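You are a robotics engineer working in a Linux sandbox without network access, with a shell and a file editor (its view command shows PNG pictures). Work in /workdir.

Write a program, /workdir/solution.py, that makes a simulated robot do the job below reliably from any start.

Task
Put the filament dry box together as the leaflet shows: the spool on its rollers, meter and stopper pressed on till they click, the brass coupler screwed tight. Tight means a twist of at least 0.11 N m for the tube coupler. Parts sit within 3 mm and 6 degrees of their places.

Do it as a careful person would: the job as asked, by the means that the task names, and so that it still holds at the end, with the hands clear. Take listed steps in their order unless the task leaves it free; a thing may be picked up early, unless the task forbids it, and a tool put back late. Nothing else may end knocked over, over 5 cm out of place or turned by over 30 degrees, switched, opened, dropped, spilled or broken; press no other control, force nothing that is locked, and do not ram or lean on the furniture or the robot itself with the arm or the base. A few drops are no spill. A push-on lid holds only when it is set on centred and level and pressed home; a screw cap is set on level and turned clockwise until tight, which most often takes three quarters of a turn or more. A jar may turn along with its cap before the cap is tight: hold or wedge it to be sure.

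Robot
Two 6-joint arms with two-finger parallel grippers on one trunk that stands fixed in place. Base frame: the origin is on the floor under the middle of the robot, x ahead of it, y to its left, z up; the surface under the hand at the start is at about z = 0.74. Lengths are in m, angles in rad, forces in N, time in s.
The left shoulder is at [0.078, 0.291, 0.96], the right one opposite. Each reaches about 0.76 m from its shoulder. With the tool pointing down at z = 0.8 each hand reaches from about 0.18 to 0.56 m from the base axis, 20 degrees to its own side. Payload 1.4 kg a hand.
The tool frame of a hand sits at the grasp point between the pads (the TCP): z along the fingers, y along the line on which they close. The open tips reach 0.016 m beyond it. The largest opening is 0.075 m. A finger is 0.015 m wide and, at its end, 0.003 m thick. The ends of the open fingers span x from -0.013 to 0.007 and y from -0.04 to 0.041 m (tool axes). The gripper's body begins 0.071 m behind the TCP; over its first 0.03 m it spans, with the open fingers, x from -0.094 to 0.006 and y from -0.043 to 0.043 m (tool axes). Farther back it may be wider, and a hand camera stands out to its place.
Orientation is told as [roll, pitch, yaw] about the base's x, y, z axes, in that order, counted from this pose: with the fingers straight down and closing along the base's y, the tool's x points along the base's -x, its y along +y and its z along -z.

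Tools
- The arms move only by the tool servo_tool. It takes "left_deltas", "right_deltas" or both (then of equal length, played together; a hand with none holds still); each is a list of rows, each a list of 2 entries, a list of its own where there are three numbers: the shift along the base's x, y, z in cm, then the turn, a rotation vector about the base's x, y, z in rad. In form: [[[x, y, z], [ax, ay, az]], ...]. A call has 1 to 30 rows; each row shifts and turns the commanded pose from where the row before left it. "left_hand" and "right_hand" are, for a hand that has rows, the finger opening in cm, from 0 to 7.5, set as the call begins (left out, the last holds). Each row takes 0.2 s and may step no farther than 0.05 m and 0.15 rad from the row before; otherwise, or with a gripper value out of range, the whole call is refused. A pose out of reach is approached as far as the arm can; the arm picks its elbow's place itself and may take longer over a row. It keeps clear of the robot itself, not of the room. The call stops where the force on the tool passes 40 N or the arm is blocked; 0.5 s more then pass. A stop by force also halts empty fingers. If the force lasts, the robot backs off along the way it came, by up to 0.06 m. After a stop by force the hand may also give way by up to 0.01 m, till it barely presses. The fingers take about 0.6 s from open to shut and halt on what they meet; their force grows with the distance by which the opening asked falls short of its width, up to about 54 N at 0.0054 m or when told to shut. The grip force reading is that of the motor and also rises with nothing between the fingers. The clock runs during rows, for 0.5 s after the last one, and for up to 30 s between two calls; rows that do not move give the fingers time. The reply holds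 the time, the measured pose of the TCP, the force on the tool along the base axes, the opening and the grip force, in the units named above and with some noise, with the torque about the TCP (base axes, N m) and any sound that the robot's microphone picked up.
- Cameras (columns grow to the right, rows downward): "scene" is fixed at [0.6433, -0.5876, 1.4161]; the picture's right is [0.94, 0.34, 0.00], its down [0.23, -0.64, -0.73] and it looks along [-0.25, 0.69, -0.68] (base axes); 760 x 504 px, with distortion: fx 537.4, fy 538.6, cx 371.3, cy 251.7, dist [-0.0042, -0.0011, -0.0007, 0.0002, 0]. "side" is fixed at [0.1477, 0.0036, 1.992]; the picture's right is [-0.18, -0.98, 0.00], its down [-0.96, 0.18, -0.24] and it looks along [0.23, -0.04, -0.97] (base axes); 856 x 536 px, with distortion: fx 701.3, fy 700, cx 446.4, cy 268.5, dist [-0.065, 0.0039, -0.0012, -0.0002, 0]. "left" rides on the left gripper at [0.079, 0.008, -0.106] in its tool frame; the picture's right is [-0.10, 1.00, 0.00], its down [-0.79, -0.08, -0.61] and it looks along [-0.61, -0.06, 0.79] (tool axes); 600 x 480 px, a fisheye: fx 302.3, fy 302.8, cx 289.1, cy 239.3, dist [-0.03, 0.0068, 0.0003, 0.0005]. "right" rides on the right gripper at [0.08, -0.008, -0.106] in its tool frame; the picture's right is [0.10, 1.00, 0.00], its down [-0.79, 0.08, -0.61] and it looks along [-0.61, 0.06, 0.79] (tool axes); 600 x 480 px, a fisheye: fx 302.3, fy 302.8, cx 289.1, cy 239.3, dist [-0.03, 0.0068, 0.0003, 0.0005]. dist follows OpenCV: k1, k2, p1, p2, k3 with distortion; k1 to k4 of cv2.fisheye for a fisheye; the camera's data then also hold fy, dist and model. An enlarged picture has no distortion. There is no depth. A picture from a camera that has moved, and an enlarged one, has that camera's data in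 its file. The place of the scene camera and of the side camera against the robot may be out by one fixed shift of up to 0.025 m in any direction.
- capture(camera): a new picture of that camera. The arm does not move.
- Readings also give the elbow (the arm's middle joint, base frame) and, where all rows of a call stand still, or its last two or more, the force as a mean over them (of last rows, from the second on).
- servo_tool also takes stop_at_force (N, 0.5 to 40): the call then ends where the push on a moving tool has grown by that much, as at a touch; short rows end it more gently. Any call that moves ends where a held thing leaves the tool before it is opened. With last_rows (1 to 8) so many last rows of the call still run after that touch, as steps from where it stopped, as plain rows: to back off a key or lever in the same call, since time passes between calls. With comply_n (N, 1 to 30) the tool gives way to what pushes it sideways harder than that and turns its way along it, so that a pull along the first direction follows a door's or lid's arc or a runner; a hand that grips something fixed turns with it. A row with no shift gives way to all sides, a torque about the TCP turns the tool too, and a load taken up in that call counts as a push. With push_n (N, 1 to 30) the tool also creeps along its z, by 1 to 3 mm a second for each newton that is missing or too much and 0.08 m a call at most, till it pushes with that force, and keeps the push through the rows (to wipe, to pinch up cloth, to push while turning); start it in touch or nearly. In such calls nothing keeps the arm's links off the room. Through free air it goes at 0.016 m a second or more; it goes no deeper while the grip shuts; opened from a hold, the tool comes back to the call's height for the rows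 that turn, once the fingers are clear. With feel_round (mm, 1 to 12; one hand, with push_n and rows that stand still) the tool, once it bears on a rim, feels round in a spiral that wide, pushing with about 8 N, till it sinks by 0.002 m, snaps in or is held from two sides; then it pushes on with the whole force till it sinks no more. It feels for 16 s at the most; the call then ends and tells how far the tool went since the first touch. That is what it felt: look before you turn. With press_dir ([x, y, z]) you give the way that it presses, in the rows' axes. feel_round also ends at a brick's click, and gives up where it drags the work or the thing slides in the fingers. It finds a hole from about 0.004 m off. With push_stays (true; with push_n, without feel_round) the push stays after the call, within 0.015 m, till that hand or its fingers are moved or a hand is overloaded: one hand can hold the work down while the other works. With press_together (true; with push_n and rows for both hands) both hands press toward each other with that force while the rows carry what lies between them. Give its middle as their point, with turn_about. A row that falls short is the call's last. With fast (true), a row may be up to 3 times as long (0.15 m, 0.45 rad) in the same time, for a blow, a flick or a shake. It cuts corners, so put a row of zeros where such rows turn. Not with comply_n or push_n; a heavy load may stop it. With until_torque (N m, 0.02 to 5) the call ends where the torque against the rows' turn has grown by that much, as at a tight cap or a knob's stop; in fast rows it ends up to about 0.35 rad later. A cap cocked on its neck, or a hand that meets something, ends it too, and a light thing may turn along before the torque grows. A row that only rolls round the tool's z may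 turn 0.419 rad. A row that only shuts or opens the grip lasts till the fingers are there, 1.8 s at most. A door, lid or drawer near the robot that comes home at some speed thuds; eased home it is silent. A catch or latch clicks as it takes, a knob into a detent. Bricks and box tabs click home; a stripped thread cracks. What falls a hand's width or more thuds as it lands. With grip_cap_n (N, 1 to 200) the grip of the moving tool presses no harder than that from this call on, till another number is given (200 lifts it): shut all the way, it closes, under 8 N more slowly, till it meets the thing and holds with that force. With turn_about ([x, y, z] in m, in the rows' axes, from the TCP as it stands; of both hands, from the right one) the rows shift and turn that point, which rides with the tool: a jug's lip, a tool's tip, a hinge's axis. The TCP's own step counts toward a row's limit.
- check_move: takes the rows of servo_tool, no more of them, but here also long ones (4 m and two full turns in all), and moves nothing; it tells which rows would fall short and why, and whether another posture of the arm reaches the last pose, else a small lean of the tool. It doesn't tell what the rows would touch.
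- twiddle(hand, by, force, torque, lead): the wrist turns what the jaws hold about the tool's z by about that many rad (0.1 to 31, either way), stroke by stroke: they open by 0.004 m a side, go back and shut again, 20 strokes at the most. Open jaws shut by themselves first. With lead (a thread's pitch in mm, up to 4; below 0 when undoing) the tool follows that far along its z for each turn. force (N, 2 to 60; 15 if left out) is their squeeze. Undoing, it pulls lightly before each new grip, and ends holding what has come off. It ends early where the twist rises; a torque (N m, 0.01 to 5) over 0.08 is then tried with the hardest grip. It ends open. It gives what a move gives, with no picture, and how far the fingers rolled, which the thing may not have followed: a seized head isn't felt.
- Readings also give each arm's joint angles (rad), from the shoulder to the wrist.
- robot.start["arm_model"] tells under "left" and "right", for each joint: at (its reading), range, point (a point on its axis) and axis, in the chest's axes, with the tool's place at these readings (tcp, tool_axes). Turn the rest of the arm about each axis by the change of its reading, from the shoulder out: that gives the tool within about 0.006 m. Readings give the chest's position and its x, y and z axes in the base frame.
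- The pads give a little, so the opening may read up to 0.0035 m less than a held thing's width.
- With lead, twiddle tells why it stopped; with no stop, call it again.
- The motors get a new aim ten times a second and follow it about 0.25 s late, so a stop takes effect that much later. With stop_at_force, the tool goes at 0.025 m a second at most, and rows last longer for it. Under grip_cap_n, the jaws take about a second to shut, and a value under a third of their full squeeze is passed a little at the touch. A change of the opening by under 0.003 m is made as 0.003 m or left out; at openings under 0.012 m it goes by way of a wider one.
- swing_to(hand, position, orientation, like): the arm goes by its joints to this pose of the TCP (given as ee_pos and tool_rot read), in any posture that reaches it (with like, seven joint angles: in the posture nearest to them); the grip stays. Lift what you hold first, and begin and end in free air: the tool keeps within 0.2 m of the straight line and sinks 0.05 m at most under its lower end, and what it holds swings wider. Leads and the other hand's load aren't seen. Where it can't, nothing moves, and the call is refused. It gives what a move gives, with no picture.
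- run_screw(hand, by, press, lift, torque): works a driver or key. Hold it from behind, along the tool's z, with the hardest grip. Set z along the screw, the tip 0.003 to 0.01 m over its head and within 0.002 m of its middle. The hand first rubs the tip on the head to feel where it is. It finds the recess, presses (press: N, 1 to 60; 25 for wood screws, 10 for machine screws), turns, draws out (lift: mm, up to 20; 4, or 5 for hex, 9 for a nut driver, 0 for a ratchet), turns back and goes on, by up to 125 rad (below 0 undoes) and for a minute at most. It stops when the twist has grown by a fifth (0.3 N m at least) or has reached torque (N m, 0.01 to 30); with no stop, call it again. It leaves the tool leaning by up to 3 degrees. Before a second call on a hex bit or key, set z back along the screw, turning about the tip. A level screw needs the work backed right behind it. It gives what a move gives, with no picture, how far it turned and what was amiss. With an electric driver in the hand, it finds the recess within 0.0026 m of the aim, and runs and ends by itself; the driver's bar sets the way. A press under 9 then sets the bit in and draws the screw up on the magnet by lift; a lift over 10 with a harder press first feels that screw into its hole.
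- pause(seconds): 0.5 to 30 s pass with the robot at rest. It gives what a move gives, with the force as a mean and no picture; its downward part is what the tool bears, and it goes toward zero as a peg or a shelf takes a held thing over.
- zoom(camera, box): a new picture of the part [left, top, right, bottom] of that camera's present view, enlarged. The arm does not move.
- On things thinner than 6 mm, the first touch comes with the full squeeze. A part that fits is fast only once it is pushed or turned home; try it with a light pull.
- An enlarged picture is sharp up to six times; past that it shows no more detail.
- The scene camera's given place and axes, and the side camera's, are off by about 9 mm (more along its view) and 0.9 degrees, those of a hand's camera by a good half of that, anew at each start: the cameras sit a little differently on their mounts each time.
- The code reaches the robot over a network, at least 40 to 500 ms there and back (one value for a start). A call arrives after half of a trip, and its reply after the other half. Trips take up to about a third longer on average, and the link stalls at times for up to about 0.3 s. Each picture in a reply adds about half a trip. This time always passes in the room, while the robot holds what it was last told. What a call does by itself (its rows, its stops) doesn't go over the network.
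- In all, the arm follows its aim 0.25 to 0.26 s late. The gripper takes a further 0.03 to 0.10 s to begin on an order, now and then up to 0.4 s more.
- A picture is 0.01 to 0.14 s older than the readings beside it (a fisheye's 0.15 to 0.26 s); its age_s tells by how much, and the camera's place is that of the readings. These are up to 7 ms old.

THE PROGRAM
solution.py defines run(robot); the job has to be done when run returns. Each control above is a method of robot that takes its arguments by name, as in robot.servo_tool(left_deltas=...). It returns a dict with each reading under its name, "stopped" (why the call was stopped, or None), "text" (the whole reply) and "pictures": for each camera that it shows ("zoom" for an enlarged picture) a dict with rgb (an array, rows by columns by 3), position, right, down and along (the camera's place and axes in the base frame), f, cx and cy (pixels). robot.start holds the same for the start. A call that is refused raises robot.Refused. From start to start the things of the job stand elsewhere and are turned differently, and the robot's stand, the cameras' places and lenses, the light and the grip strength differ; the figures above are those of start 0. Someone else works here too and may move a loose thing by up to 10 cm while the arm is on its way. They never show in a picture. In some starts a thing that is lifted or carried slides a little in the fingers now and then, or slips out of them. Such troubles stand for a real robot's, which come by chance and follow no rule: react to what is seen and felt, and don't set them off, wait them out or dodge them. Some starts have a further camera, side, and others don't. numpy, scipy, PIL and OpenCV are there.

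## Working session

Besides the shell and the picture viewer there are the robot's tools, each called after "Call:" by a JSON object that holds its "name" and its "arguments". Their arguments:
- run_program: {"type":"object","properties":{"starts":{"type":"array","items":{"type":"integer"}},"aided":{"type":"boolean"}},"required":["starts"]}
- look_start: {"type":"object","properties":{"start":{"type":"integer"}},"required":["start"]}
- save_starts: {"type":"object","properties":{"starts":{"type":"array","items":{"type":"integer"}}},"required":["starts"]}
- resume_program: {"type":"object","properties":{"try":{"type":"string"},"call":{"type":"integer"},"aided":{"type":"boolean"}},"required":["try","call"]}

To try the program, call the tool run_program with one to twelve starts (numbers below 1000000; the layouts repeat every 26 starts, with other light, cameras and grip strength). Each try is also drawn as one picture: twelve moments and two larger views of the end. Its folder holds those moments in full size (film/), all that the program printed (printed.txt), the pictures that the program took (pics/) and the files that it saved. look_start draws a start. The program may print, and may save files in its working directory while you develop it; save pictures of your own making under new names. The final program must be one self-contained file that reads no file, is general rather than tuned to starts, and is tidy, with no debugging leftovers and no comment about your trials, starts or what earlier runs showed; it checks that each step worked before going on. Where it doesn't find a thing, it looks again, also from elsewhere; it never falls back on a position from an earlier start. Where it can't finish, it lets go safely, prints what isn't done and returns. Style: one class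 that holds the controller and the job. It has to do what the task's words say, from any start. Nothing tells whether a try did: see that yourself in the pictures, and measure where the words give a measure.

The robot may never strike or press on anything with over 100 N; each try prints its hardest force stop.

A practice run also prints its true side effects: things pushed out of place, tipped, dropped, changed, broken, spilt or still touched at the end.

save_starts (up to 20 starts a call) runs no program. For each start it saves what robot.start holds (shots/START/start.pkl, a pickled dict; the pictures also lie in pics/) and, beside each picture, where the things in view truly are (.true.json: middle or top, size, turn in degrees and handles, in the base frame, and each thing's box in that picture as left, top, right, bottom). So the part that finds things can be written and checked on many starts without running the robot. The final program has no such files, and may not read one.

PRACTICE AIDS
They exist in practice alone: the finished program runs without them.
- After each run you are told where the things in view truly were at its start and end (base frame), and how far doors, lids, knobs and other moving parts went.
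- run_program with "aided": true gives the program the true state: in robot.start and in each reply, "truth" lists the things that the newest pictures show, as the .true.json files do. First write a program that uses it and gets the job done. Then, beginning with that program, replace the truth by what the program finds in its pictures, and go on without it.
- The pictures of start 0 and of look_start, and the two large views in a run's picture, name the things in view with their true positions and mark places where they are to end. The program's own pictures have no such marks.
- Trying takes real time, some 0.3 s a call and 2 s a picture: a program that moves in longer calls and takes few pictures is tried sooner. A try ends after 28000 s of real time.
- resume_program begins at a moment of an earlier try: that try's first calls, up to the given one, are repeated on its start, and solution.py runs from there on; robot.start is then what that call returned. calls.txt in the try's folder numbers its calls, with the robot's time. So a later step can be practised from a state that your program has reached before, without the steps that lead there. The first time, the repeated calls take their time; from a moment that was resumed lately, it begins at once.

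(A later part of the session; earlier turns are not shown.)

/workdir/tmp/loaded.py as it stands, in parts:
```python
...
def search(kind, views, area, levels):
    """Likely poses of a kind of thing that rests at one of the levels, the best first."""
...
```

```bash
cd /workdir; cat src/i_hands.py
```

```text
    # ------------------------------------------------------------ choosing a grasp

    def effort(self, arm, tools, openings, solids, rise, margin=0.06):
        """Cost of each tool pose for coming in along the fingers and for lifting from there; inf where it can't be."""
        stops = [tools, tools @ shift(-Z * 0.02), tools @ shift(-Z * STANDOFF), shift(Z * rise / 2) @ tools, shift(Z * rise) @ tools]
        joints = joints_for(arm, np.array(stops))
        rooms, gap = joint_room(joints), np.full(len(tools), -1.0)
        for opening in np.unique(openings):
            chosen = (rooms.min(0) > margin) & (openings == opening) & (tools[:, 2, 2] < 0.1)
            if chosen.any():
                gaps = arm_clearance(arm, joints[:, chosen].reshape(-1, 6), hand_balls(opening), solids)
                gap[chosen] = gaps.reshape(len(stops), -1).min(0)
        cost = np.full(len(tools), np.inf)
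        good = gap > (margin - 0.06) / 15
        blind = ~in_sight((stops[2][good] @ arm.mount)[:, :3, 3], tools[good, :3, 3] + Z * 0.015, solids)
        cost[good] = (np.arccos(np.clip(-tools[good, 2, 2], -1, 1)) ** 2 + 2 * tools[good, 2, 1] ** 2 + 0.8 * blind
                      + 4 * np.maximum(0.25 - rooms[0, good], 0) + 5 * np.maximum(0.16 - rooms.min(0)[good], 0)
                      + 120 * np.maximum(0.006 - gap[good], 0) + np.maximum(1.2 - joints[0, good, 2], 0))
        return cost

    def best_turns(self, arm, thing, frames, grips, stage, solids, margin=0.06):
        """For each grip, the least cost of having a part so in one of some frames, and the pose that has it.

        stage is "take", "seat" or "screw". Screwing costs less where the hand can turn on for long.
        """
        poses = np.concatenate([frame @ thing.kind.turns for frame in frames])
        tools = poses[None] @ grips.tools[:, None]
        openings = np.minimum(grips.widths + SPARE / (2 if stage == "seat" else 1), OPEN)
        rise = {"seat": thing.kind.looks[0], "screw": 0.005}.get(stage, max(LIFT, self.depth_in_seat(thing, frames[0])))
        costs = self.effort(arm, tools.reshape(-1, 4, 4), np.repeat(openings, len(poses)), solids, rise, margin)
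        costs = costs.reshape(tools.shape[:2])
        if stage == "screw":
            steps = np.cumprod([np.isfinite(np.roll(costs, k, 1)) for k in range(1, STROKE + 1)], 0).sum(0)
            costs = np.where(steps > 1, costs + STROKE / np.maximum(steps, 1), np.inf)
        return costs.min(1), poses[costs.argmin(1)]

    def depth_in_seat(self, thing, frame):
        """How far a part in some pose has to go up to be clear of its seat."""
        offsets = [(frame - seat)[:3, 3] for seat in self.free_seats(thing)[1]]
        return max([0] + [thing.kind.looks[0] - offset[2] for offset in offsets if length(offset[:2]) < 0.04 and offset[2] > -0.03])

    def access(self, thing, frames, stage):
        """For each arm and each grip of a part, the cost of having it so in one of some frames, and the best pose."""
        both = [self.best_turns(arm, thing, frames, thing.kind.grips, stage, self.obstacles(thing)) for arm in self.arms]
        return Record(costs=np.array([costs for costs, _ in both]) + thing.kind.grips.costs / 2, poses=[poses for _, poses in both])

    def grounded(self, thing):
        """A thing's pose, raised if it seems to reach into what it lies on."""
        corners = carry(thing.pose, thing.kind.shape.corners)
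        return shift(Z * np.clip(np.max(np.where(self.on_board(corners), BOARD, TABLE) - corners[:, 2]), 0, 0.008)) @ thing.pose

    def on_board(self, points, border=0.002):
        return (np.abs(carry(inverse(self.board.pose), points)[..., :2]) < self.board.kind.solids[0].half[:2] - border).all(-1)

    def joined(self, thing, taking, setting, carrier):
        """The cheapest way to take a part and to set it down with one grip."""
        costs = taking.costs + setting.costs
        arm, k = np.unravel_index(costs.argmin(), costs.shape)
        return Record(thing=thing, arm=self.arms[arm], cost=costs[arm, k], width=thing.kind.grips.widths[k], carrier=carrier,
                      grip=inverse(self.grounded(thing)) @ taking.poses[arm][k] @ thing.kind.grips.tools[k],
                      seat=inverse(carrier.pose) @ setting.poses[arm][k])

    def places_aside(self, thing, *avoided, targets=HANDY):
        """Poses in which a part can stand on bare places of the board, near some targets but away from some things."""
        spots = carry(self.board.pose, block(np.arange(-0.27, 0.28, 0.015), np.arange(-0.135, 0.14, 0.015), (0.006,)))
        solids = self.obstacles(thing)[len(FURNITURE) + len(self.unseen) + 1:]
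        apart = np.min([length(spots - other.pose[:3, 3]) for other in (self.things["base"], *avoided)], 0)
        places, nearly_upright = [], thing.pose[2, 2] > np.cos(18 * DEG)
        as_it_lies = yawed(45, 360, pose(thing.pose[:3, :3])) if nearly_upright and targets is ALL_OVER else []
        for rest in thing.kind.stands + as_it_lies:
            rest = shift(-Z * carry(rest, thing.kind.shape.corners)[:, 2].min()) @ rest
            centres, radii = carry(rest, thing.kind.balls[:, :3]), thing.kind.balls[:, 3]
            outline, low = spots[:, None] + centres * [1, 1, 0] + Z * 0.008, centres[:, 2] - radii < 0.01
            room = np.min([(distance_to(solid, outline) - radii).min(1) for solid in solids], 0)
            usable = (room > 0.015) & self.on_board(outline[:, low], radii[low, None] + 0.004).all(1)
            for target in targets:
                merit = np.minimum(room, 0.06) + 0.5 * np.minimum(apart, 0.17) - 0.1 * len(targets) * length(spots[:, :2] - target)
                place = shift(spots[np.where(usable, merit, -9).argmax()]) @ rest
                if usable.any() and not any(np.allclose(place, other, atol=0.04) for other in places):
                    places.append(place)
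        return places

    def own_move(self, thing, targets=HANDY):
        """The cheapest way to start a part toward its seat: straight there, or to a place where it can be grasped anew."""
        carrier, seats = self.free_seats(thing)
        taking, seating = self.access(thing, [self.grounded(thing)], "take"), self.access(thing, seats, "seat")
        plans = [self.joined(thing, taking, seating, carrier)]
        if plans[0].cost > 1.5 * DETOUR and np.isfinite(taking.costs.min() + seating.costs.min()):
            stages = [self.access(thing, [place], "take") for place in self.places_aside(thing, targets=targets)
                      if length(between(place, thing.pose) * np.repeat([1, 0.1], 3)) > 0.03]
            onward = [(stage.costs + seating.costs).min() + DETOUR for stage in stages]
            for stage, cost in zip(stages, onward):
                plans.append(self.joined(thing, taking, stage, self.board))
                plans[-1].cost += min(cost, *((stage.costs + other.costs).min() + DETOUR + rest for other, rest in zip(stages, onward)))
        return cheapest(plans)

    @contextlib.contextmanager
    def supposing(self, poses):
        """Plan as if some things had other poses, given by their names."""
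        real = {name: self.things[name].pose for name in poses}
        for name in poses:
            self.things[name].pose = poses[name]
        try:
            yield
        finally:
            for name in poses:
                self.things[name].pose = real[name]

    def cost_if(self, thing, poses):
        with self.supposing(poses):
            return self.own_move(thing).cost

    def making_way(self, other, thing, poses):
        """The move of a loose part to the place where it best lets a part be fitted, with some poses supposed by then."""
        taking = self.access(other, [self.grounded(other)], "take")
        places = self.places_aside(other, thing, other) if np.isfinite(taking.costs.min()) else []
        plans = sorted((self.joined(other, taking, self.access(other, [place], "take"), self.board) for place in places),
                       key=lambda plan: plan.cost)[:8]
        for plan in plans:
            if np.isfinite(plan.cost):
                plan.cost += self.cost_if(thing, {**poses, other.name: self.board.pose @ plan.seat})
        return cheapest(plans)

    def clearing(self, thing):
        """A move that takes one of one or two loose parts out of the way of another."""
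        ends = [frame[:2, 3] for frame in (thing.pose, *self.free_seats(thing)[1])]
        near = [other for other in self.things.values() if other is not thing and other.kind.name in SEATS and other.carrier is None
                and length(ends - other.pose[:2, 3]).min() < 0.15 + other.kind.size / 2]
        for count in (1, 2):
            plans = []
            for group in itertools.combinations(near, count):
                gone = {other.name: shift(-Z) @ other.pose for other in group}
                if np.isfinite(self.cost_if(thing, gone)):
                    plans += [self.making_way(other, thing, gone) for other in group]
            if np.isfinite(cheapest(plans).cost):
                break
        return cheapest(plans)

    def fetching(self):
        """A move that takes a small part out from behind the base, if the finished box would be badly in its way."""
        finished = {name: self.free_seats(self.things[name])[1][0] for name in PARTS if name not in FASTENED}
        for thing in (self.things[name] for name in FASTENED):
            later = min(self.cost_if(thing, {**finished, "hood": seat}) for seat in self.free_seats(self.things["hood"])[1])
            if later > DETOUR:
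                plan = self.making_way(thing, thing, finished)
                if plan.cost + DETOUR / 2 < later:
                    return plan
        return cheapest([])

    def plan(self, thing):
        """The next move that brings a part nearer to being home."""
        if thing.carrier:
            gripping = self.access(thing, [thing.pose], "screw")
            ways = [lambda: self.joined(thing, gripping, gripping, thing.carrier)]
        else:
            ways = [self.fetching] * (thing.name not in FASTENED)
            ways += [lambda: self.own_move(thing), lambda: self.clearing(thing), lambda: self.own_move(thing, ALL_OVER)]
        for way in ways:
            plan = way()
            if np.isfinite(plan.cost):
                return plan
        raise self.missing(thing, "can't be grasped as it seems to lie")

    # ------------------------------------------------------------ taking and setting down

    def grasp(self, plan):
        """Shut the fingers on a part as planned."""
        arm, thing = plan.arm, plan.thing
        self.choose(arm)
        self.travel(arm, joints_for(arm, self.grounded(thing) @ plan.grip @ shift(-Z * STANDOFF)), min(plan.width + SPARE, OPEN))
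        if not self.refit(thing, self.close_up(arm, thing, 0.02), (0.004, 0.08)):
            raise self.missing(thing)
        arm.engaged = True
        self.glide(arm, thing.pose @ plan.grip @ shift(-Z * 0.022))
        self.settle(arm, thing.pose @ plan.grip @ shift(-Z * 0.022), within=(2 * MM, 4 * MM, 0.04), tries=3)
        self.glide(arm, thing.pose @ plan.grip, 0.006, fine=True)
        self.refit(thing, self.close_up(arm, thing), (0.0015, 0.03))
        self.settle(arm, thing.pose @ plan.grip, within=(1.8 * MM, 1.5 * MM, 0.05), tries=3)
        self.clasp(arm, thing, plan.width, plan.grip)

    def lift(self, arm):
        depth = self.depth_in_seat(arm.held, arm.held.pose)
        self.back_off(arm, Z * (depth if depth > 0.005 else LIFT))
        arm.engaged = False
        self.check_hold(arm)

    def clasp(self, arm, thing, width, grip):
        """Shut the fingers on a part: the pads centre it and turn it square to their faces."""
        self.grip(arm, 0, grip_cap_n=thing.kind.squeeze)
        if abs(arm.opening - width + MM) > 4 * MM:
            raise self.missing(thing, "was missed by the fingers")
        seen, planned = inverse(true_tool(arm)) @ thing.pose, inverse(grip)
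        square = pose(swing(seen[:3, :3] @ planned[1, :3], Y)) @ shift(-PAD) @ seen
        arm.held, arm.width, arm.load = thing, arm.opening, thing.kind.weight
        arm.grasp = shift(PAD + Y * (planned[1, 3] - square[1, 3])) @ square

    def check_hold(self, arm):
        """See how the part sits in the fingers now: it can slide between the pads and swivel on them."""
        thing = arm.held
        view = self.close_up(arm, thing)
        tool = true_tool(arm, view.joints)
        lever = np.eye(6)
        lever[:3, 3:] = np.cross(np.eye(3), arm.grasp[:3, 3] - PAD).T
        motions = (np.kron(np.eye(2), tool[:3, :3]) @ lever)[:, [0, 2, 1, 3, 4, 5]]
        found = self.best_fit(thing, view, tool @ arm.grasp, motions * [0.002, 0.002, 0.0005, 0.02, 0.1, 0.03],
                              motions * [0.003, 0.003, 0.0005, 0.02, 0.2, 0.03])
        if found.support >= SURE:
            arm.grasp, thing.pose = inverse(tool) @ found.pose, found.pose

    def pose_for(self, arm, frames, stage):
        """Of some frames and their like, the one that the held part can best be brought to."""
        held = Record(tools=inverse(arm.grasp)[None], widths=np.array([arm.width]))
        costs, poses = self.best_turns(arm, arm.held, frames, held, stage, self.obstacles(), 0.012)
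        if not np.isfinite(costs[0]):
            raise NoWay(f"the {arm.held.name} can't be set down from this grasp")
        return poses[0]

    @staticmethod
    def over(arm, frame, height):
        """The tool's pose that holds its part at a height over a frame."""
        return shift(Z * height) @ frame @ inverse(arm.grasp)

    def compare(self, arm, carrier, seat):
        """Look at the held part and at its seat."""
        self.check_hold(arm)
        view = self.look_at(arm, (carrier.pose @ seat)[:3, 3], 0.05 + arm.held.kind.size / 3)
        if not self.track(carrier, view) and not arm.engaged:
            raise self.missing(carrier)

    @staticmethod
    def foot_of(arm):
        """The middle of the held part's lowest level, in the tool frame."""
        thing = arm.held
        middle = carry(thing.pose, thing.kind.shape.centre)
        return carry(inverse(true_tool(arm)), np.r_[middle[:2], carry(thing.pose, thing.kind.shape.corners)[:, 2].min()])

    def height_over(self, arm, frame):
        return arm.held.pose[2, 3] - frame[2, 3]

    def dip(self, arm, carrier, seat):
        """Line the held part up just over its seat's rim till the pictures show it so, and take it just under the rim.

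        That last move is made by the shoulder alone, which keeps it on course.
        """
        rim = arm.held.kind.rim
        for tolerance in np.array([0.7, 0.9, 0.9, 1.1, 1.3, 1.5]) * MM:
            self.compare(arm, carrier, seat)
            foot = self.foot_of(arm)
            fall = tool_slopes(arm, arm.joints, carry(true_tool(arm), foot))[:3, 1]
            hover = shift(fall / fall[2] * HOVER) @ self.over(arm, carrier.pose @ seat, rim)
            if not self.settle(arm, hover, foot, (tolerance, 2.5 * MM, 0.04), 5, fall):
                break
        step = (rim - 0.003 - self.height_over(arm, carrier.pose @ seat)) / fall[2]
        self.drive(arm, arm.joints + np.outer([0.5, 1], np.eye(6)[1] * step), fine=True, free=False)

    def lower(self, arm, frame, beyond=0.004):
        """Let the held part down toward a frame in short steps, till it is there or bears on something."""
        withheld = 0
        while withheld < np.clip(self.height_over(arm, frame), 0.003, 0.006):
            before = self.height_over(arm, frame)
            step = min(0.006, before + beyond)
            if step < 0.003:
                break
            self.glide(arm, self.over(arm, frame, before - step), 0.0031, fine=True, free=False)
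            withheld = max(0, withheld + 0.8 * step - before + self.height_over(arm, frame))

    def bear_down(self, arm):
        """Press straight down with the fingertips, harder and harder, till something snaps in."""
        start, lead = true_tool(arm), np.zeros(6)
        for force in PRESSING:
            if "snap" in self.heard:
                break
            sunk = (carry(true_tool(arm), TIPS) - carry(start, TIPS)) * Z
            joints = joints_for(arm, shift(sunk) @ start)
            lead = lead + 0.5 * (joints - arm.joints)
            goal = joints + lead + self.give(arm, joints, TIPS, -Z * force)
            with contextlib.suppress(Bump):
                self.send(arm, [*strides(arm.command, goal, 0.002 * force), goal, goal])

    def release(self, arm, spare=SPARE / 2):
        """Let go without a jolt, and draw the hand back."""
        arm.load = 0.0
        self.relax(arm)
        arm.held, arm.engaged = None, False
        self.grip(arm, arm.opening + spare)
        self.back_off(arm, -true_tool(arm)[:3, 2] * STANDOFF)

    def back_off(self, arm, step):
        """Shift the tool by as much of a step as the arm can."""
        for share in (1, 0.75, 0.5, 0.25):
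            with contextlib.suppress(NoWay):
                return self.glide(arm, shift(step * share) @ true_tool(arm), 0.006)

    def put_aside(self, arm, places):
        """Stand the held part on one of some places."""
        thing, place = arm.held, self.pose_for(arm, places, "take")
        self.travel(arm, joints_for(arm, self.over(arm, place, LIFT)))
        self.check_hold(arm)
        self.glide(arm, self.over(arm, place, 0.008), 0.006)
        self.lower(arm, place, 0.01)
        self.release(arm, SPARE)
        if not self.refit(thing, self.close_up(arm, thing, 0.03), (0.004, 0.08)):
            raise self.missing(thing, "did not stay where it was put")
```

```bash
cd /workdir; cat src/j_job.py
```

```text
    # ------------------------------------------------------------ the job

    def free_seats(self, thing):
        """The part's carrier, and the poses of those seats on it that no other part has taken."""
        name, seats = SEATS[thing.kind.name]
        carrier = self.things[name]
        taken = [other.pose[:3, 3] for other in self.things.values() if other.kind is thing.kind and other.carrier and other is not thing]
        return carrier, [seat for seat in carrier.pose @ seats if all(length(seat[:3, 3] - place) > 0.02 for place in taken)]

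    def misfit(self, thing):
        """How far a part is from the nearest of its free seats: aside, up or down, and turned."""
        poses = np.concatenate([seat @ thing.kind.turns for seat in self.free_seats(thing)[1]])
        centre = thing.kind.shape.centre
        offsets = carry_each(poses, centre[None])[:, 0] - carry(thing.pose, centre)
        angles = length(turn_of(poses @ inverse(thing.pose)))
        if len(thing.kind.turns) >= len(ROUND):
            angles = np.arccos(np.clip(poses[:, :3, 2] @ thing.pose[:3, 2], -1, 1))
        misfits = np.c_[length(offsets[:, :2]), np.abs(offsets[:, 2]), angles]
        return misfits[(misfits / thing.kind.leeway).max(1).argmin()]

    def is_seated(self, thing):
        """Whether a part seems to be in a seat; one that was so before is given more leeway."""
        return (self.misfit(thing) < thing.kind.leeway * (2 if thing.carrier else 1)).all()

    def judge(self, arm, thing):
        """From a picture of a part and its carrier together: "seated", "amiss" or "unseen"."""
        carrier, view = self.free_seats(thing)[0], self.close_up(arm, thing, 0.045)
        self.track(carrier, view)
        if not self.refit(thing, view):
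            return "unseen"
        if not self.is_seated(thing):
            return "amiss"
        thing.carrier = carrier
        return "seated"

    def inspect(self, parts):
        """Judge some parts from above, from a second place those that don't seem seated, and note what is to be done.

        A part that is fast can't have shifted on its carrier: there it is the carrier that is looked for anew.
        """
        carrier, verdicts = self.free_seats(parts[-1])[0], {}
        model = carrier.kind.shape
        outline = carry(carrier.pose, block(*np.c_[model.low, model.high][:2], (model.high[2],)))
        for arm in sorted(self.arms, key=lambda arm: -arm.side * carrier.pose[1, 3]):
            tops = [[*thing.pose[:2, 3], carry(thing.pose, thing.kind.shape.corners)[:, 2].max() + 0.005] for thing in parts]
            with contextlib.suppress(NoWay):
                self.choose(arm)
                self.vantage(arm, np.r_[tops, outline], np.ones(len(parts) + len(outline)), (0.2, 0.33))
                if self.track(carrier, self.close_up(arm, carrier)):
                    verdicts.update({thing.name: self.judge(arm, thing) for thing in parts})
            parts = [thing for thing in parts if verdicts.get(thing.name) != "seated"]
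            if not parts:
                return
        for thing in parts:
            if verdicts.get(thing.name) == "unseen":
                self.lost.append(thing)
            elif not verdicts or thing.fast or thing.turned > 0.3:
                self.lost.append(carrier)
            else:
                unseat(thing)

    def leave(self, arm, thing):
        """Take the hand off a part in its seat, and see how it lies."""
        self.release(arm)
        if self.judge(arm, thing) != "seated":
            self.inspect([thing])

    def insert(self, arm, carrier, seat):
        """Put the held part into its seat."""
        thing, kind = arm.held, arm.held.kind
        seat = inverse(carrier.pose) @ self.pose_for(arm, [carrier.pose @ seat], "seat")
        self.travel(arm, joints_for(arm, self.over(arm, carrier.pose @ seat, kind.looks[0])))
        for height in kind.looks[1:]:
            self.compare(arm, carrier, seat)
            arm.engaged = True
            self.glide(arm, self.over(arm, carrier.pose @ seat, height), 0.007)
        for _ in range(4):
            self.dip(arm, carrier, seat)
            self.lower(arm, carrier.pose @ seat)
            self.compare(arm, carrier, seat)
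            if self.entered(thing):
                return
            self.glide(arm, self.over(arm, carrier.pose @ seat, kind.looks[-1] + 0.003), 0.006)
        raise self.missing(carrier, f"doesn't take the {thing.name}")

    def entered(self, thing):
        """Whether a held part is so far in its seat that it can't miss it."""
        return (self.misfit(thing) < np.maximum(thing.kind.leeway, [5 * MM, min(0.6 * thing.kind.rim, 6.5 * MM), 10 * DEG])).all()

    def best_poke(self, thing):
        """The arm and the pose of the shut hand, from a part's top, in which pressing on it bends the arm least."""
        tools, options = shift(top_of(thing)) @ POKES, []
        for arm in self.arms:
            costs = self.effort(arm, tools, np.zeros(len(tools)), self.obstacles(thing), 0.005)
            for k in np.flatnonzero(np.isfinite(costs)):
                joints = joints_for(arm, tools[k])
                aim = joints + self.give(arm, joints, TIPS, -Z * PRESSING[-1])
                cost = costs[k] + 40 * length(between(tools[k], true_tool(arm, aim))[:3]) + 20 * max(0, 0.05 - joint_room(aim))
                options.append(Record(arm=arm, poke=POKES[k], cost=cost))
        if not options:
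            raise NoWay(f"no hand gets at the {thing.name} to press it")
        return cheapest(options)

    def press(self, thing):
        """Press a seated part home with the shut fingertips."""
        best = self.best_poke(thing)
        arm = best.arm
        self.choose(arm)
        self.travel(arm, joints_for(arm, shift(top_of(thing)) @ best.poke @ shift(-Z * STANDOFF)), 0)
        if self.judge(arm, thing) != "seated":
            return self.inspect([thing])
        arm.engaged, touch = True, shift(top_of(thing)) @ best.poke
        self.glide(arm, shift(Z * 0.007) @ touch, 0.008)
        self.settle(arm, shift(Z * 0.006) @ touch, TIPS, (1.2 * MM, 2.5 * MM, 0.05), 4)
        self.glide(arm, shift(-Z * 0.002) @ touch, 0.003, fine=True, free=False)
        self.bear_down(arm)
        thing.fast = "snap" in self.heard
        self.leave(arm, thing)

    def stroke(self, arm, pace):
        """Joint angles that turn the held coupler on clockwise for one call, as far as there is room."""
        axis = shift(arm.held.pose[:3, 3])
        path = joints_for(arm, axis @ spins(Z, -np.arange(pace.rows + 1) * pace.step) @ inverse(axis) @ true_tool(arm))
        free = joint_room(path) > 0.02
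        free[free] = arm_clearance(arm, path[free], hand_balls(arm.width + SPARE / 2), self.obstacles()) > -0.003
        return path[1:1 + np.append(free[1:], False).argmin()] - path[0] + arm.joints

    def screw(self, arm):
        """Turn the held coupler as far as the wrist goes, bearing on it lightly; returns whether it is tight.

        It is so when, after a first resistance, it has withstood the full twist three times running.
        """
        thing, arm.load, stops = arm.held, -BEARING, 0
        self.grip(arm, 0, grip_cap_n=HARD)
        while stops < 4:
            pace, before = SLOW if stops else BRISK, true_tool(arm)
            path = self.stroke(arm, pace)
            if len(path) < 2:
                return False
            resisted = self.drive(arm, path, free=False, until_torque=pace.torque)
            if abs(arm.torque[2]) > STUCK:
                resisted = True
                self.regain(arm)
            turned = -between(before, true_tool(arm))[5]
            if not resisted and turned < 0.25 * len(path) * pace.step:
                return False
            thing.turned += turned / (2 * np.pi)
            stops = stops + 1 if resisted else 0
        return True

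    def advance(self, thing):
        """Make the next move toward a part's being home."""
        if thing.carrier and thing.name in PRESSED:
            return self.press(thing)
        plan, self.heard = self.plan(thing), ""
        arm = plan.arm
        self.grasp(plan)
        if plan.carrier is self.board:
            self.lift(arm)
            return self.put_aside(arm, [self.board.pose @ plan.seat])
        if thing.carrier is None:
            self.lift(arm)
            self.insert(arm, plan.carrier, plan.seat)
        if thing.name == "coupler":
            thing.carrier = plan.carrier
            thing.fast = self.screw(arm)
        self.leave(arm, thing)

    def free_hands(self):
        """Let go of a part that is in its seat, and put any other aside."""
        for arm in self.arms:
            if arm.held is None:
                if arm.engaged:
                    self.release(arm)
            elif arm.held.carrier or self.entered(arm.held):
                self.leave(arm, arm.held)
            else:
                if arm.engaged:
                    self.lift(arm)
                self.put_aside(arm, self.places_aside(arm.held))

    def clear_up(self):
        """Get the hands free and find what is lost."""
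        self.free_hands()
        for name in dict.fromkeys(thing.name for thing in self.lost):
            thing = self.things[name]
            self.find(thing)
            self.lost = [other for other in self.lost if other is not thing]
            if name in PARTS and (self.misfit(thing)[:2] < 0.015).all():
                self.inspect([thing])
            else:
                unseat(thing)

    def install(self, thing):
        """Work on a part till it is home; a stroke that gets the coupler on doesn't count as an attempt."""
        attempts = 0
        while self.lost or not is_home(thing):
            if attempts == ATTEMPTS or thing.turned > MOST_TURNS:
                raise Trouble(f"the {thing.name} could not be fitted")
            turned = thing.turned
            try:
                self.clear_up()
                if not self.lost and not is_home(thing):
                    self.advance(thing)
            except Trouble as trouble:
                print(f"Trying again: {trouble}.")
            attempts += thing.turned < turned + 0.04

    def assemble(self):
        """Take the leaflet's steps in their order, checking the parts of each before they are covered."""
        for names in STEPS:
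            parts = [self.things[name] for name in names]
            for _ in range(3):
                for thing in parts:
                    self.install(thing)
                self.inspect(parts)
                if not self.lost and all(map(is_home, parts)):
                    break
            if not all(map(is_home, parts)):
                raise Trouble("a part doesn't stay in its seat")

    def withdraw(self):
        """Leave nothing in the hands, and take them clear."""
        with contextlib.suppress(Trouble):
            self.free_hands()
        for arm in self.arms:
            with contextlib.suppress(Trouble):
                if arm.held is not None:
                    self.lower(arm, shift(Z * (TABLE - arm.held.pose[2, 3])) @ arm.held.pose)
                    self.release(arm)
            with contextlib.suppress(Trouble):
                self.park(arm)

    def run(self):
        try:
            if not (self.survey() or self.survey()):
                raise Trouble("the base and its board were not found")
            self.assemble()
        except Trouble as trouble:
            print(f"Giving up: {trouble}.")
        self.withdraw()
        undone = [name for name in PARTS if name not in self.things or not is_home(self.things[name])]
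        print("Not done: " + ", ".join(undone) + "." if undone else "The dry box is put together.")


def run(robot):
    DryBoxJob(robot).run()
```

```bash
cd /workdir; cat dev/devjob.py; cat dev/edit.py; cat bak/sol_dev.py; cat dev/harness.py; cat dev/sum.sh; cat dev/seqtest.py; cat tmp/h6.py; cat tmp/q3.py
```

```text
"""logging subclass + checkpoints"""
from harness import *
import harness, io
class P(pickle.Pickler):
    def persistent_id(s,o):
        if isinstance(o,Record) and 'voxel' in vars(o): return o.name
class U(pickle.Unpickler):
    def persistent_load(s,p): return KINDS[p]
def mm(v): return np.round(np.asarray(v)*1000,1)
_fit=harness.fit; LAST=[None]
def fit_logged(*a,**k):
    LAST[0]=_fit(*a,**k); return LAST[0]
harness.fit=fit_logged
_cand=harness.candidates
def cand_logged(kind,views,area,levels,things,*a):
    t0=time.process_time(); r=_cand(kind,views,area,levels,things,*a)
    print('    cand',kind.name,len(levels),'levels',f'{time.process_time()-t0:.0f}s',[(round(c.support*100),round(c.score*100),mm(c.pose[:3,3]).round().astype(int).tolist()) for c in r[:3]]); return r
harness.candidates=cand_logged
class Dev(DryBoxJob):
    verbose=1
    def log(s,*a): print(f'[{s.robot.n} {s.robot.t:.0f}s]',*a)
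    def save(s,tag):
        d={k:v for k,v in vars(s).items() if k not in('robot','reply','heard','_v','_press')}
        for v in s.views: v.cache={}
        if tag!='survey': d['views']=[]
        d['_n']=s.robot.n; d['_truth']=s.robot.truth
        P(open(f'state_{tag}.pkl','wb')).dump(d); s.log('checkpoint',tag)
    @classmethod
    def resume(cls,tap,path):
        s=cls.__new__(cls); d=U(open(path,'rb')).load(); tap.n=d.pop('_n'); tap.truth={**d.pop('_truth'),**tap.truth}
        vars(s).update(d); s.robot=tap; s.heard=''; s.reply=tap.start
        for t in s.things.values(): t.fast=getattr(t,'fast',False); t.turned=getattr(t,'turned',0.)
        return s
    def shot(s,tag,view,items):
        cv2.imwrite(f'o_{s.robot.n:04d}_{tag}.jpg',overlay(view,items)[...,::-1])
    def refit(s,thing,view,*a,**k):
        p=thing.pose; r=super().refit(thing,view,*a,**k); f=LAST[0]
        s.log('  refit',thing.name,f'sup {f.support:.2f} seen {f.seen:.2f} moved',mm(between(p,f.pose)))
        s.shot(thing.name.replace(' ',''),view,[(thing.kind.shape,f.pose)]); return r
    def best_fit(s,*a):
        LAST[0]=r=super().best_fit(*a); return r
    def judge(s,arm,thing):
        r=super().judge(arm,thing); m=s.misfit(thing); s.log('  judge',thing.name,r,mm(m[:2]),f'{m[2]/DEG:.1f}deg',thing.fast,f'{thing.turned:.2f}',s.truth_rel(thing.kind.name)); return r
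    def best_poke(s,thing):
        r=super().best_poke(thing); s.log('PRESS',thing.name,r.arm.name,f'cost {r.cost:.2f} tilt {np.arccos(-r.poke[2,2])/DEG:.0f}'); return r
    def entered(s,thing):
        r=super().entered(thing); m=s.misfit(thing); s.log('  entered',r,mm(m[:2]),f'{m[2]/DEG:.1f}deg',s.truth_rel(thing.kind.name)); return r
    def inspect(s,parts):
        s.log('INSPECT',[p.name for p in parts]); return super().inspect(parts)
    def close_up(s,*a):
        s._v=super().close_up(*a); return s._v
    def check_hold(s,arm):
        g=arm.grasp; super().check_hold(arm); f=LAST[0]
        s.log('  hold',f'open {arm.opening*1000:.1f} sup {f.support:.2f} seen {f.seen:.2f} moved',mm(between(g,arm.grasp)))
        s.shot('hold',s._v,[(arm.held.kind.shape,f.pose)])
    def off(s,arm,frame): return mm(arm.held.pose[:3,3]-frame[:3,3])
    def dip(s,arm,carrier,seat):
        super().dip(arm,carrier,seat); s.log('  dip: off',s.off(arm,carrier.pose@seat),'rim',mm(arm.held.kind.rim))
    def bear_down(s,arm):
        s._press=(true_tool(arm),TIPS)
        try: return super().bear_down(arm)
        finally: s._press=None
    _press=None
    def send(s,arm,*a,**k):
        r=super().send(arm,*a,**k)
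        if s._press:
            T,p=s._press; N=true_tool(arm); s.log('   press',mm(carry(N,p)-carry(T,p)),mm(between(T,N)[3:]),'F',arm.force,'T',mm(arm.torque),'lead',mm(arm.command-arm.joints).round())
        return r
    def drive(s,arm,*a,**k):
        p=true_tool(arm); r=super().drive(arm,*a,**k)
        if 'until_torque' in k: s.log('  stroke',k['until_torque'],r,len(a[0]),mm(between(p,true_tool(arm))),'F',arm.force,'T',mm(arm.torque),s.tr())
        return r
    def tr(s):
        T=s.robot.truth; return [(T[n][0]['yaw'],T[n][0]['centre'][2]) for n in('coupler','hood') if n in T]
    def install(s,thing):
        if is_home(thing) and not s.lost: return
        super().install(thing); s.log('PLACED',thing.name,s.truth_rel(thing.kind.name))
    def settle(s,arm,goal,point=PAD,*a,**k):
        n=s.robot.n; fl=k.get('fall',a[2] if len(a)>2 else Z)
        def e():
            d=carry(goal,point)-carry(true_tool(arm),point); d[:2]-=fl[:2]/fl[2]*d[2]; return mm(np.r_[d,between(true_tool(arm),goal)[3:]])
        e0=e()
        r=super().settle(arm,goal,point,*a,**k); s.log('  settle',e0[:3],'->',e(),s.robot.n-n,'steps'); return r
    def find(s,thing):
        s.log('FIND',thing.name,mm(thing.pose[:3,3])); super().find(thing); s.log('  found',mm(centre_of(thing)),'z-axis',thing.pose[:3,2].round(2).tolist(),[(t['centre'],t['tilt']) for t in s.robot.truth.get(thing.kind.name,[])])
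    def grasp(s,plan):
        thing=plan.thing; t=thing.pose@plan.grip; s.log('TAKE',thing.name,plan.arm.name,f'cost {plan.cost:.2f} width {plan.width*1000:.0f} tilt {np.arccos(-t[2,2])/DEG:.0f} to {plan.carrier.name}'); super().grasp(plan)
    def lower(s,arm,frame,*a):
        n=s.robot.n; super().lower(arm,frame,*a); s.log('  lower: off',s.off(arm,frame),'F',arm.force,s.robot.n-n,'steps')
    def read(s,reply):
        super().read(reply); s.watch()
        t=reply.get('text','')
        if reply.get('stopped') or 'heard' in t or 'out of reach' in t: s.log('  !!',[l.replace('; the commanded pose is now the measured one','.') for l in t.split('\n') if not l.startswith(('left_','right_','chest','t:','left joints','right joints'))])
    def watch(s):
        old=getattr(s,'_seen',None) or {}; s._seen={k:[np.array(t['centre']) for t in v] for k,v in s.robot.truth.items()}
        busy=[a.held.kind.name for a in s.arms if a.held is not None]; last=getattr(s,'_busy',{}); last.update({b:s.robot.n for b in busy}); s._busy=last
        for k,v in s._seen.items():
            if k in s.things and s.things[k].carrier is not None and k!='hood' or k+' 1' in s.things and s.things[k+' 2'].carrier is not None: continue
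            for p in v:
                if k in old and len(old[k])==len(v) and s.robot.n-last.get(k,-9)>1 and min(length(p-o) for o in old[k])>0.006: s.log('  MOVED',k,'to',mm(p),'from',[mm(o).tolist() for o in old[k]])
    def truth_rel(s,name):
        T=s.robot.truth; b=T['base'][0]; B=standing(np.array(b['centre'])-[0,0,.0145],b['yaw']*DEG)
        return [(mm(carry(inverse(B),t['centre'])).tolist(),t['yaw']-b['yaw'],t['tilt']) for t in T.get(name,[])]
def start(robot,state=None):
    sys.stdout=open('log.txt','w',buffering=1)
    tap=Tap(robot); return Dev.resume(tap,state) if state else Dev(tap)
def sub(p,*pairs):
    p='/workdir/src/'+p if '/' not in p else p
    s=open(p).read()
    for a,b in pairs:
        assert s.count(a)==1,(p,a,s.count(a)); s=s.replace(a,b)
    open(p,'w').write(s)
def replace_def(p,name,text):
    """replace a function/method (with decorators) by new text"""
    import re
    p='/workdir/src/'+p if '/' not in p else p
    L=open(p).read().split('\n'); i=[k for k,l in enumerate(L) if re.match(r'\s*def '+name+r'\(',l)]; assert len(i)==1,(name,i); i=i[0]
    ind=len(L[i])-len(L[i].lstrip()); j=i+1
    while j<len(L) and (not L[j].strip() or len(L[j])-len(L[j].lstrip())>ind): j+=1
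    while not L[j-1].strip(): j-=1
    while L[i-1].strip().startswith('@'): i-=1
    new=text.strip('\n').split('\n') if text.strip() else []
    if not new and i>0 and not L[i-1].strip(): i-=1
    open(p,'w').write('\n'.join(L[:i]+new+L[j:]))
import sys; sys.path.insert(0,'/workdir/dev')
from devjob import *
class X(Dev):
    def survey(s):
        r=super().survey(); s.save('survey'); return r
def run(robot):
    sys.stdout=open('log.txt','w',buffering=1)
    job=X(Tap(robot))
    try: job.run()
    except Exception: traceback.print_exc(file=sys.stdout)
    finally: job.robot.save(); job.save('end'); print('CPU',time.process_time())
"""dev harness: loads src/*.py, records replies, replays them"""
import sys,os,glob,pickle,time,traceback,shutil
os.environ.setdefault('OPENBLAS_NUM_THREADS','1')
sys.path.insert(0,'/workdir/dev')
SRC=os.environ.get('SRC','/workdir/src')
SOURCE=''.join(open(f).read() for f in sorted(glob.glob(SRC+'/[a-y]*.py')))
def load(text,name):
    open(name,'w').write(text); exec(compile(text,name,'exec'),globals())
load(SOURCE,os.path.abspath('loaded.py') if '/runs/' in os.getcwd() else '/workdir/tmp/loaded.py')
cv2.setNumThreads(1)
np.set_printoptions(suppress=True,precision=1,linewidth=170)
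NAMES={'roller base':'base','clear hood':'hood','sample spool':'spool','spool roller':'roller','desiccant cartridge':'cartridge','humidity meter':'meter','outlet stopper':'stopper','tube coupler':'coupler','dry box leaflet':'leaflet','shirt basket':'basket'}
class Tap:
    """wraps the robot; keeps replies (without pixels) and the newest truth"""
    def __init__(s,robot):
        s.r=robot; s.start=robot.start; s.Refused=robot.Refused; s.log=[]; s.truth={}; s.n=0; s.t=0; s.note(robot.start)
    def note(s,r):
        s.t=r.get('t',s.t); new={}
        for t in r.get('truth') or []:
            if t['name'] in NAMES: new.setdefault(NAMES[t['name']],[]).append(t)
        for k,v in new.items():
            if k in('roller','cartridge') and len(v)<2:
                v=v+sorted(s.truth.get(k,[]),key=lambda t:-length(np.subtract(t['centre'],v[0]['centre'])))[:1]
            s.truth[k]=v
    def __getattr__(s,name):
        def f(**k):
            s.n+=1
            try: r=getattr(s.r,name)(**k)
            except s.Refused as e: s.log.append((name,k,str(e))); raise
            c=dict(r)
            if 'pictures' in c: c['pictures']={a:{x:y for x,y in p.items() if x!='rgb'} for a,p in c['pictures'].items()}
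            s.log.append((name,k,c)); s.note(r); return r
        return f
    def save(s): pickle.dump(dict(start=dict(s.start),log=s.log),open('tape.pkl','wb'))
class Done(BaseException): pass
class Replay:
    class Refused(Exception): pass
    def __init__(s,folder,stop=10**9):
        d=pickle.load(open(folder+'/tape.pkl','rb')); s.start=d['start']; s.log=d['log']; s.i=0; s.folder=folder; s.stop=stop
        s.files=[f for f in sorted(glob.glob(folder+'/pics/*.png'),key=lambda f:int(os.path.basename(f).split('_')[0])) if not os.path.basename(f).startswith('000_')]
        s.files=s.files[-sum(len(r.get('pictures') or {}) for _,_,r in s.log if not isinstance(r,str)):]
    def __getattr__(s,name):
        def f(**k):
            if s.i>=min(len(s.log),s.stop): raise Done('end of tape')
            n,kk,r=s.log[s.i]; s.i+=1
            if n!=name: raise Done(f'diverged at {s.i}: {name} vs {n}')
            if isinstance(r,str): raise s.Refused(r)
            r=dict(r)
            if r.get('pictures'): r['pictures']={a:{**p,'rgb':cv2.imread(s.files.pop(0))[...,::-1].copy()} for a,p in r['pictures'].items()}
            return r
        return f
def centre_of(thing,frame=None):
    frame=thing.pose if frame is None else frame
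    return carry(frame,thing.kind.shape.centre)
def overlay(view,items,k=1,crop=False):
    im=np.clip(view.rgb.astype(np.float32)*170/np.exp(view.tone[1]),0,255).astype(np.uint8)
    im=cv2.resize(im,None,fx=k,fy=k,interpolation=cv2.INTER_CUBIC); allp=[]
    for n,(model,frame) in enumerate(items):
        pixel=length(carry(frame,model.centre)-view.pose[:3,3])/view.lens['f']
        e=visible_edges(model,frame,view,max(.3*MM,pixel*.5),int(np.clip(length(model.high-model.low)/pixel*k*1.2,60,900)),[it for j,it in enumerate(items) if j!=n])
        px=(project(view.lens,carry(inverse(view.pose)@frame,e.points))+.5)*k-.5; allp.append(px)
        for x,y in px: cv2.circle(im,(int(x*16),int(y*16)),16,(255,0,255),-1,cv2.LINE_AA,4)
    if crop and sum(map(len,allp))>5:
        a=np.concatenate(allp); c=(a.min(0)+a.max(0))/2; h=int((a.max(0)-a.min(0)).max()*.6+12)
        im=cv2.getRectSubPix(im,(2*h,2*h),(float(int(c[0]))+.5,float(int(c[1]))+.5))
    return im
from mont import mont
#!/bin/bash
# summary of a run: dev/sum.sh 029 [starts]
r=$1; shift; for d in ${@:-$(ls -d runs/${r}_start* | sed 's/.*start//')}; do echo "== $d"; grep -E "TAKE|PRESS|Trying|FIND|INSPECT|Giving|Not done|MOVED|Traceback|Error|put together" runs/${r}_start$d/log.txt | sed -E 's/^\[([0-9]+) [0-9]+s\] +/\1 /; s/ cost ([0-9.]+)( width [0-9]+)? tilt / \1\//; s/TAKE //; s/ to (base|hood)//; s/ left/ L/; s/ right/ R/; s/Trying again: /!! /; s/ from \[\[.*//; s/INSPECT .*,.*/INSP*/; s/cartridge /car/; s/roller /rol/' | cut -c1-90 | uniq -c | sed -E 's/^ +1 //; s/^ +([0-9]+) /\1x /' | paste -sd'|' | cut -c1-${W:-1500}; done
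from fits import *
import harness
harness.fit=fit
class J(DryBoxJob):
    def __init__(s): s.random=np.random.default_rng(0)
    def others(s,t): return others_of(s.f)
def eps(name):
    out=[]
    for tag in '15 17 18 19 20 24 11'.split():
        F=load_fits('029_'+tag); nxt={f.n:g for f,g in zip(F,F[1:])}
        for ep in episodes(F):
            t=truth_of(ep[0],ep[0].start)
            if not ep[0].name.startswith(name) or not t or abs(t['tilt']-tilt_of(name,ep[0].start))>8 and not(name=='stopper' and t['tilt']>170): continue
            for f in ep:
                f.tag=tag; f.off=None; g=nxt.get(f.n)
                if g and g.n==f.n+1 and g.name in('base','hood') and g.name!=name and g.support>.2 and (c:=truth_of(g,g.found)) and c['tilt']<2:
                    C=standing(np.array(c['centre']),c['yaw']*DEG)@shift(-kind_of(g.name).shape.centre)
                    if C[:3,0]@g.found[:3,0]<0: C=C@spin(Z*np.pi)
                    p=carry(inverse(g.found),f.found[:3,3]); f.off=f.found[:3,3]-carry(C,p)
            out.append(ep[:9])
    return out
def motions_of(f,grasp):
    lever=np.eye(6); lever[:3,3:]=np.cross(np.eye(3),grasp[:3,3]-PAD).T
    return (np.kron(np.eye(2),f.tool[:3,:3])@lever)[:,[0,2,1,3,4,5]]
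def test(name,method,EP,modes=(0,1)):
    for k in modes:
        rng=np.random.default_rng(1); E=[]; t0=time.process_time(); job=J(); kind=kind_of(name)
        for ep in EP:
            f=ep[0]; grasp=inverse(f.tool)@f.start
            if k:
                m=motions_of(f,grasp); up=f.tool[2,:3]*rng.uniform(0,.013)
                grasp=inverse(f.tool)@nudged(f.start,m@(rng.normal(size=6)*[.0015,.001,0,0,.08,0]+[up[0],up[2],0,0,0,0]))
            for f in ep[:5 if k else 9]:
                job.f=f; r=method(job,Record(kind=kind),view_of(f),f.tool@grasp,motions_of(f,grasp)); grasp=inverse(f.tool)@r
                t=truth_of(f,r)
                if t and f.off is not None:
                    d=carry(r,kind.shape.centre)-t['centre']-f.off; tt=min(t['tilt'],180-t['tilt'])
                    if name in('roller','spool'): tt=tilt_of(name,r)
                    E.append((length(d[:2])*1e3,d[2]*1e3,abs(tt-tilt_of(name,r)),f.tag+'/'+str(f.n)))
        e=np.array([x[:3] for x in E]); e[:,1]=np.abs(e[:,1]-np.median(e[:,1])); bad=(e[:,0]>3)|(e[:,1]>3.5)|(e[:,2]>5)
        print(f'  {name} {["still","slid "][k]} n={len(e)} xy',np.percentile(e[:,0],[50,80,95]),'z',np.percentile(e[:,1],[50,80,95]),'deg',np.percentile(e[:,2],[50,80,95]),'bad',bad.sum(),[x[3] for x,b in zip(E,bad) if b][::2][:6],f'{time.process_time()-t0:.0f}s',flush=True)
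def old(job,th,v,start,m):
    r=job.best_fit(th,v,start,m*[0.002,0.002,0.0005,0.02,0.1,0.03],m*[0.003,0.003,0.0005,0.02,0.2,0.03])
    return r.pose if r.support>=SURE else start
def none(job,th,v,start,m): return start
def new(tight=(.001,.02),gain=1.15,turn=2.5,const=.006,clear=CLEAR,wide=(.003,.1)):
    def method(job,th,v,start,m):
        attempt=functools.partial(fit,th.kind.shape,views=[v],count=int(400+5000*th.kind.size),others=job.others(th))
        L=m*[tight[0],tight[0],.0005,.01,tight[1],.015]; W=m*[wide[0],wide[0],.0005,.015,wide[1],.02]
        kept=attempt(start,spread=L@L.T,reaches=(3,2,1,.7,.5)); best,merit=kept,gain*kept.explained+const
        down=-m[:,:2]@m[2,:2]
        steps=[down*d for d in(0,.005,.010,.015)]+[m@[.004*np.cos(b),.004*np.sin(b),0,0,s,0] for b,s in zip(np.arange(6)*2.4,(.15,-.15)*3)]
        for step in steps:
            if best.support<clear:
                o=attempt(nudged(start,step),spread=W@W.T,reaches=(7,4,2,1,.7,.5)); me=o.explained/(1+turn*length(between(start,o.pose)[3:]))
                if me>merit: best,merit=o,me
        return best.pose if best.support>=SURE else start
    return method
import sys; sys.path.insert(0,'/workdir/dev')
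from seqtest import *
for name in sys.argv[1].split(','):
    EP=eps(name)
    for m in sys.argv[2:]: print(m); test(name,eval(m),EP,(0,) if m=='none' else (0,1))
import sys; sys.path.insert(0,'/workdir/dev')
from devjob import *
seen=set()
for folder in sorted(glob.glob('/workdir/runs/0[12]*'))[::-1]:
    st=folder.split('start')[1]
    if st in seen or not os.path.exists(folder+'/tape.pkl') or not os.path.exists(folder+'/state_survey.pkl'): continue
    try: d=U(open(folder+'/state_survey.pkl','rb')).load(); R=Replay(folder)
    except Exception as e: continue
    seen.add(st); k=0; V={'left':[],'right':[]}
    for i,(n,kw,r) in enumerate(R.log[:60],1):
        if isinstance(r,dict) and r.get('pictures'):
            f=R.files[k]; k+=1
            if n=='zoom' and kw['box']==[190,160,390,360]:
                arm=d['arms'][kw['camera']=='right']; p=r['pictures']['zoom']
                V[kw['camera']].append(Record(rgb=cv2.imread(f)[...,::-1].copy(),lens={x:p[x] for x in('f','cx','cy')},pose=arm.reported_mount,cache={},blockers=[(PALM,np.eye(4))],tone=np.median(arm.tones,0).astype(np.float32)))
    for a,vs in V.items():
        if not vs: continue
        t0=time.process_time()
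        G=[fit(fingers_shape(OPEN),shift(s),vs,[0.006]*6,(14,10,6,4,2,1,.7) if not s.any() else (8,5,3,2,1,.7),300,prior=np.eye(4)) for s in np.r_[[[0,0,0]],block(*[(-.007,.007)]*3)]]
        b=max(G,key=lambda g:g.support); g=G[0]
        print(st,a,len(vs),mm(g.pose[:3,3]),f'{g.support:.2f}','|',mm(b.pose[:3,3]),f'{b.support:.2f}',sum(length(h.pose[:3,3]-b.pose[:3,3])<.0015 for h in G),f'{time.process_time()-t0:.1f}s',flush=True)
```

```bash
cd /workdir; cat dev/dump.py; for s in 15 17 18; do echo == $s; grep -E " stroke |TAKE coupler" runs/029_start$s/log.txt | python3 -c "
import sys,re
out=[]
for l in sys.stdin:
    if 'TAKE' in l: out.append('|'); continue
    m=re.search(r'stroke (\S+) (\w+) (\d+) \[(.*?)\] F \[(.*?)\] T \[(.*?)\]',l)
    d=[float(x) for x in m[4].split()]; T=[float(x) for x in m[6].split()]
    out.append(f'{-d[5]/17.45:.0f}:{T[2]/10:.0f}'+('*' if m[2]=='True' else ''))
print(' '.join(out))"; done
```

```text
"""replay a run and dump its drives and fits: SRC=bak/src_029 python3 dev/dump.py 029 19"""
import sys,io,contextlib; sys.path.insert(0,'/workdir/dev')
from devjob import *
run,st=sys.argv[1:3]; os.chdir('/workdir/tmp'); D=[];F=[]
class RP(Replay):
    def __getattr__(s,name):
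        f=super().__getattr__(name)
        def g(**k):
            s.last=s.files[0] if s.files else None; return f(**k)
        return g
class X(Dev):
    def shot(s,*a): pass
    def log(s,*a): pass
    def picture(s,*a,**k):
        v=super().picture(*a,**k); v.file=s.robot.r.last; return v
    def drive(s,arm,path,fine=False,free=True,**k):
        d=dict(n=s.robot.n,arm=arm.name,j0=arm.joints,goal=np.array(path)[-1],c0=arm.command,r0=arm.reading,sense0=arm.sense,play=arm.play,fine=fine,free=free,held=arm.held and arm.held.name,load=arm.load,rows=len(path),by=sys._getframe(1).f_code.co_name+'<'+sys._getframe(2).f_code.co_name,slack=s.slack(arm,np.array(path)[-1]),errors=arm.errors,foot=arm.foot)
        try: return super().drive(arm,path,fine,free,**k)
        finally: d.update(j1=arm.joints,c1=arm.command,r1=arm.reading,sense1=arm.sense,force=arm.force,torque=arm.torque); D.append(d)
    def best_fit(s,thing,view,start,likely,possible):
        r=super().best_fit(thing,view,start,likely,possible); arm=view.arm
        F.append(dict(n=s.robot.n,by=sys._getframe(1).f_code.co_name,name=thing.name,file=view.file,lens=view.lens,pose=view.pose,tool=true_tool(arm,view.joints),opening=view.opening,tone=view.tone,arm=arm.name,start=start,likely=likely,possible=possible,found=r.pose,support=r.support,seen=r.seen,
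                      held=arm.held and arm.held.name,poses={n:t.pose for n,t in s.things.items()},carriers={n:t.carrier and t.carrier.name for n,t in s.things.items()},truth=dict(s.robot.truth),fresh=[t['name'] for t in s.robot.r.log[s.robot.r.i-1][2].get('truth') or []]))
        return r
job=X(Tap(RP(f'/workdir/runs/{run}_start{st}')))
with contextlib.redirect_stdout(io.StringIO()):
    try: job.run()
    except Done as e: print(e,file=sys.stderr)
pickle.dump(dict(drives=D,fits=F),open(f'/workdir/tmp/dump_{run}_{st}.pkl','wb')); print(st,len(D),len(F),job.robot.n)
== 15
| 24:4 | 25:6 25:5 25:9 25:6 25:5 25:3 25:6 12:7 | 25:10 25:7 25:7 25:7 25:6 25:7 25:5 | 25:6 25:5 25:8 25:7 25:7 25:6 25:7 12:6 | 25:5 25:3 25:5 25:8 25:5 25:9 25:4 | 8:-2* 14:7 25:6 24:2 25:7 25:9 25:3 25:6 17:8 | | 25:7 25:5 25:5 25:9 25:5 19:-6* 13:24 12:1* 11:48 2:43 0:38
== 17
| | 24:8 24:7 25:5 17:8 | 9:-1* 14:9 25:5 25:9 25:6 25:9 25:4 25:4 25:6 25:8 5:5 | 25:7 25:4 25:12 24:10 25:5 25:5 24:5 25:8 7:8 | 24:5 24:3 25:8 25:5 24:6 24:4 25:8 24:5 4:5 | 25:5 25:3 25:6 25:6 25:4 25:11 25:7 24:7 | 25:6 25:9 25:5 24:7 24:6 21:-1* 7:5* 12:43 13:18 8:-2* 0:4* 5:7* 0:7*
== 18
| 5:3* 12:4 | 25:11 25:7 25:9 24:8 24:7 24:8 | 24:4 24:9 24:5 24:9 24:6 19:8 | 25:9 25:5 24:9 25:10 25:9 19:3 | 25:9 25:9 25:8 24:9 24:7 17:7 | 24:7 25:7 25:5 25:6 25:5 22:7 | 24:11 24:6 24:10 25:6 25:6 17:6 | 25:9 24:9 24:4 25:8 25:7 22:7 | 24:9 24:14 19:6* 12:48 12:38 4:7*
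```

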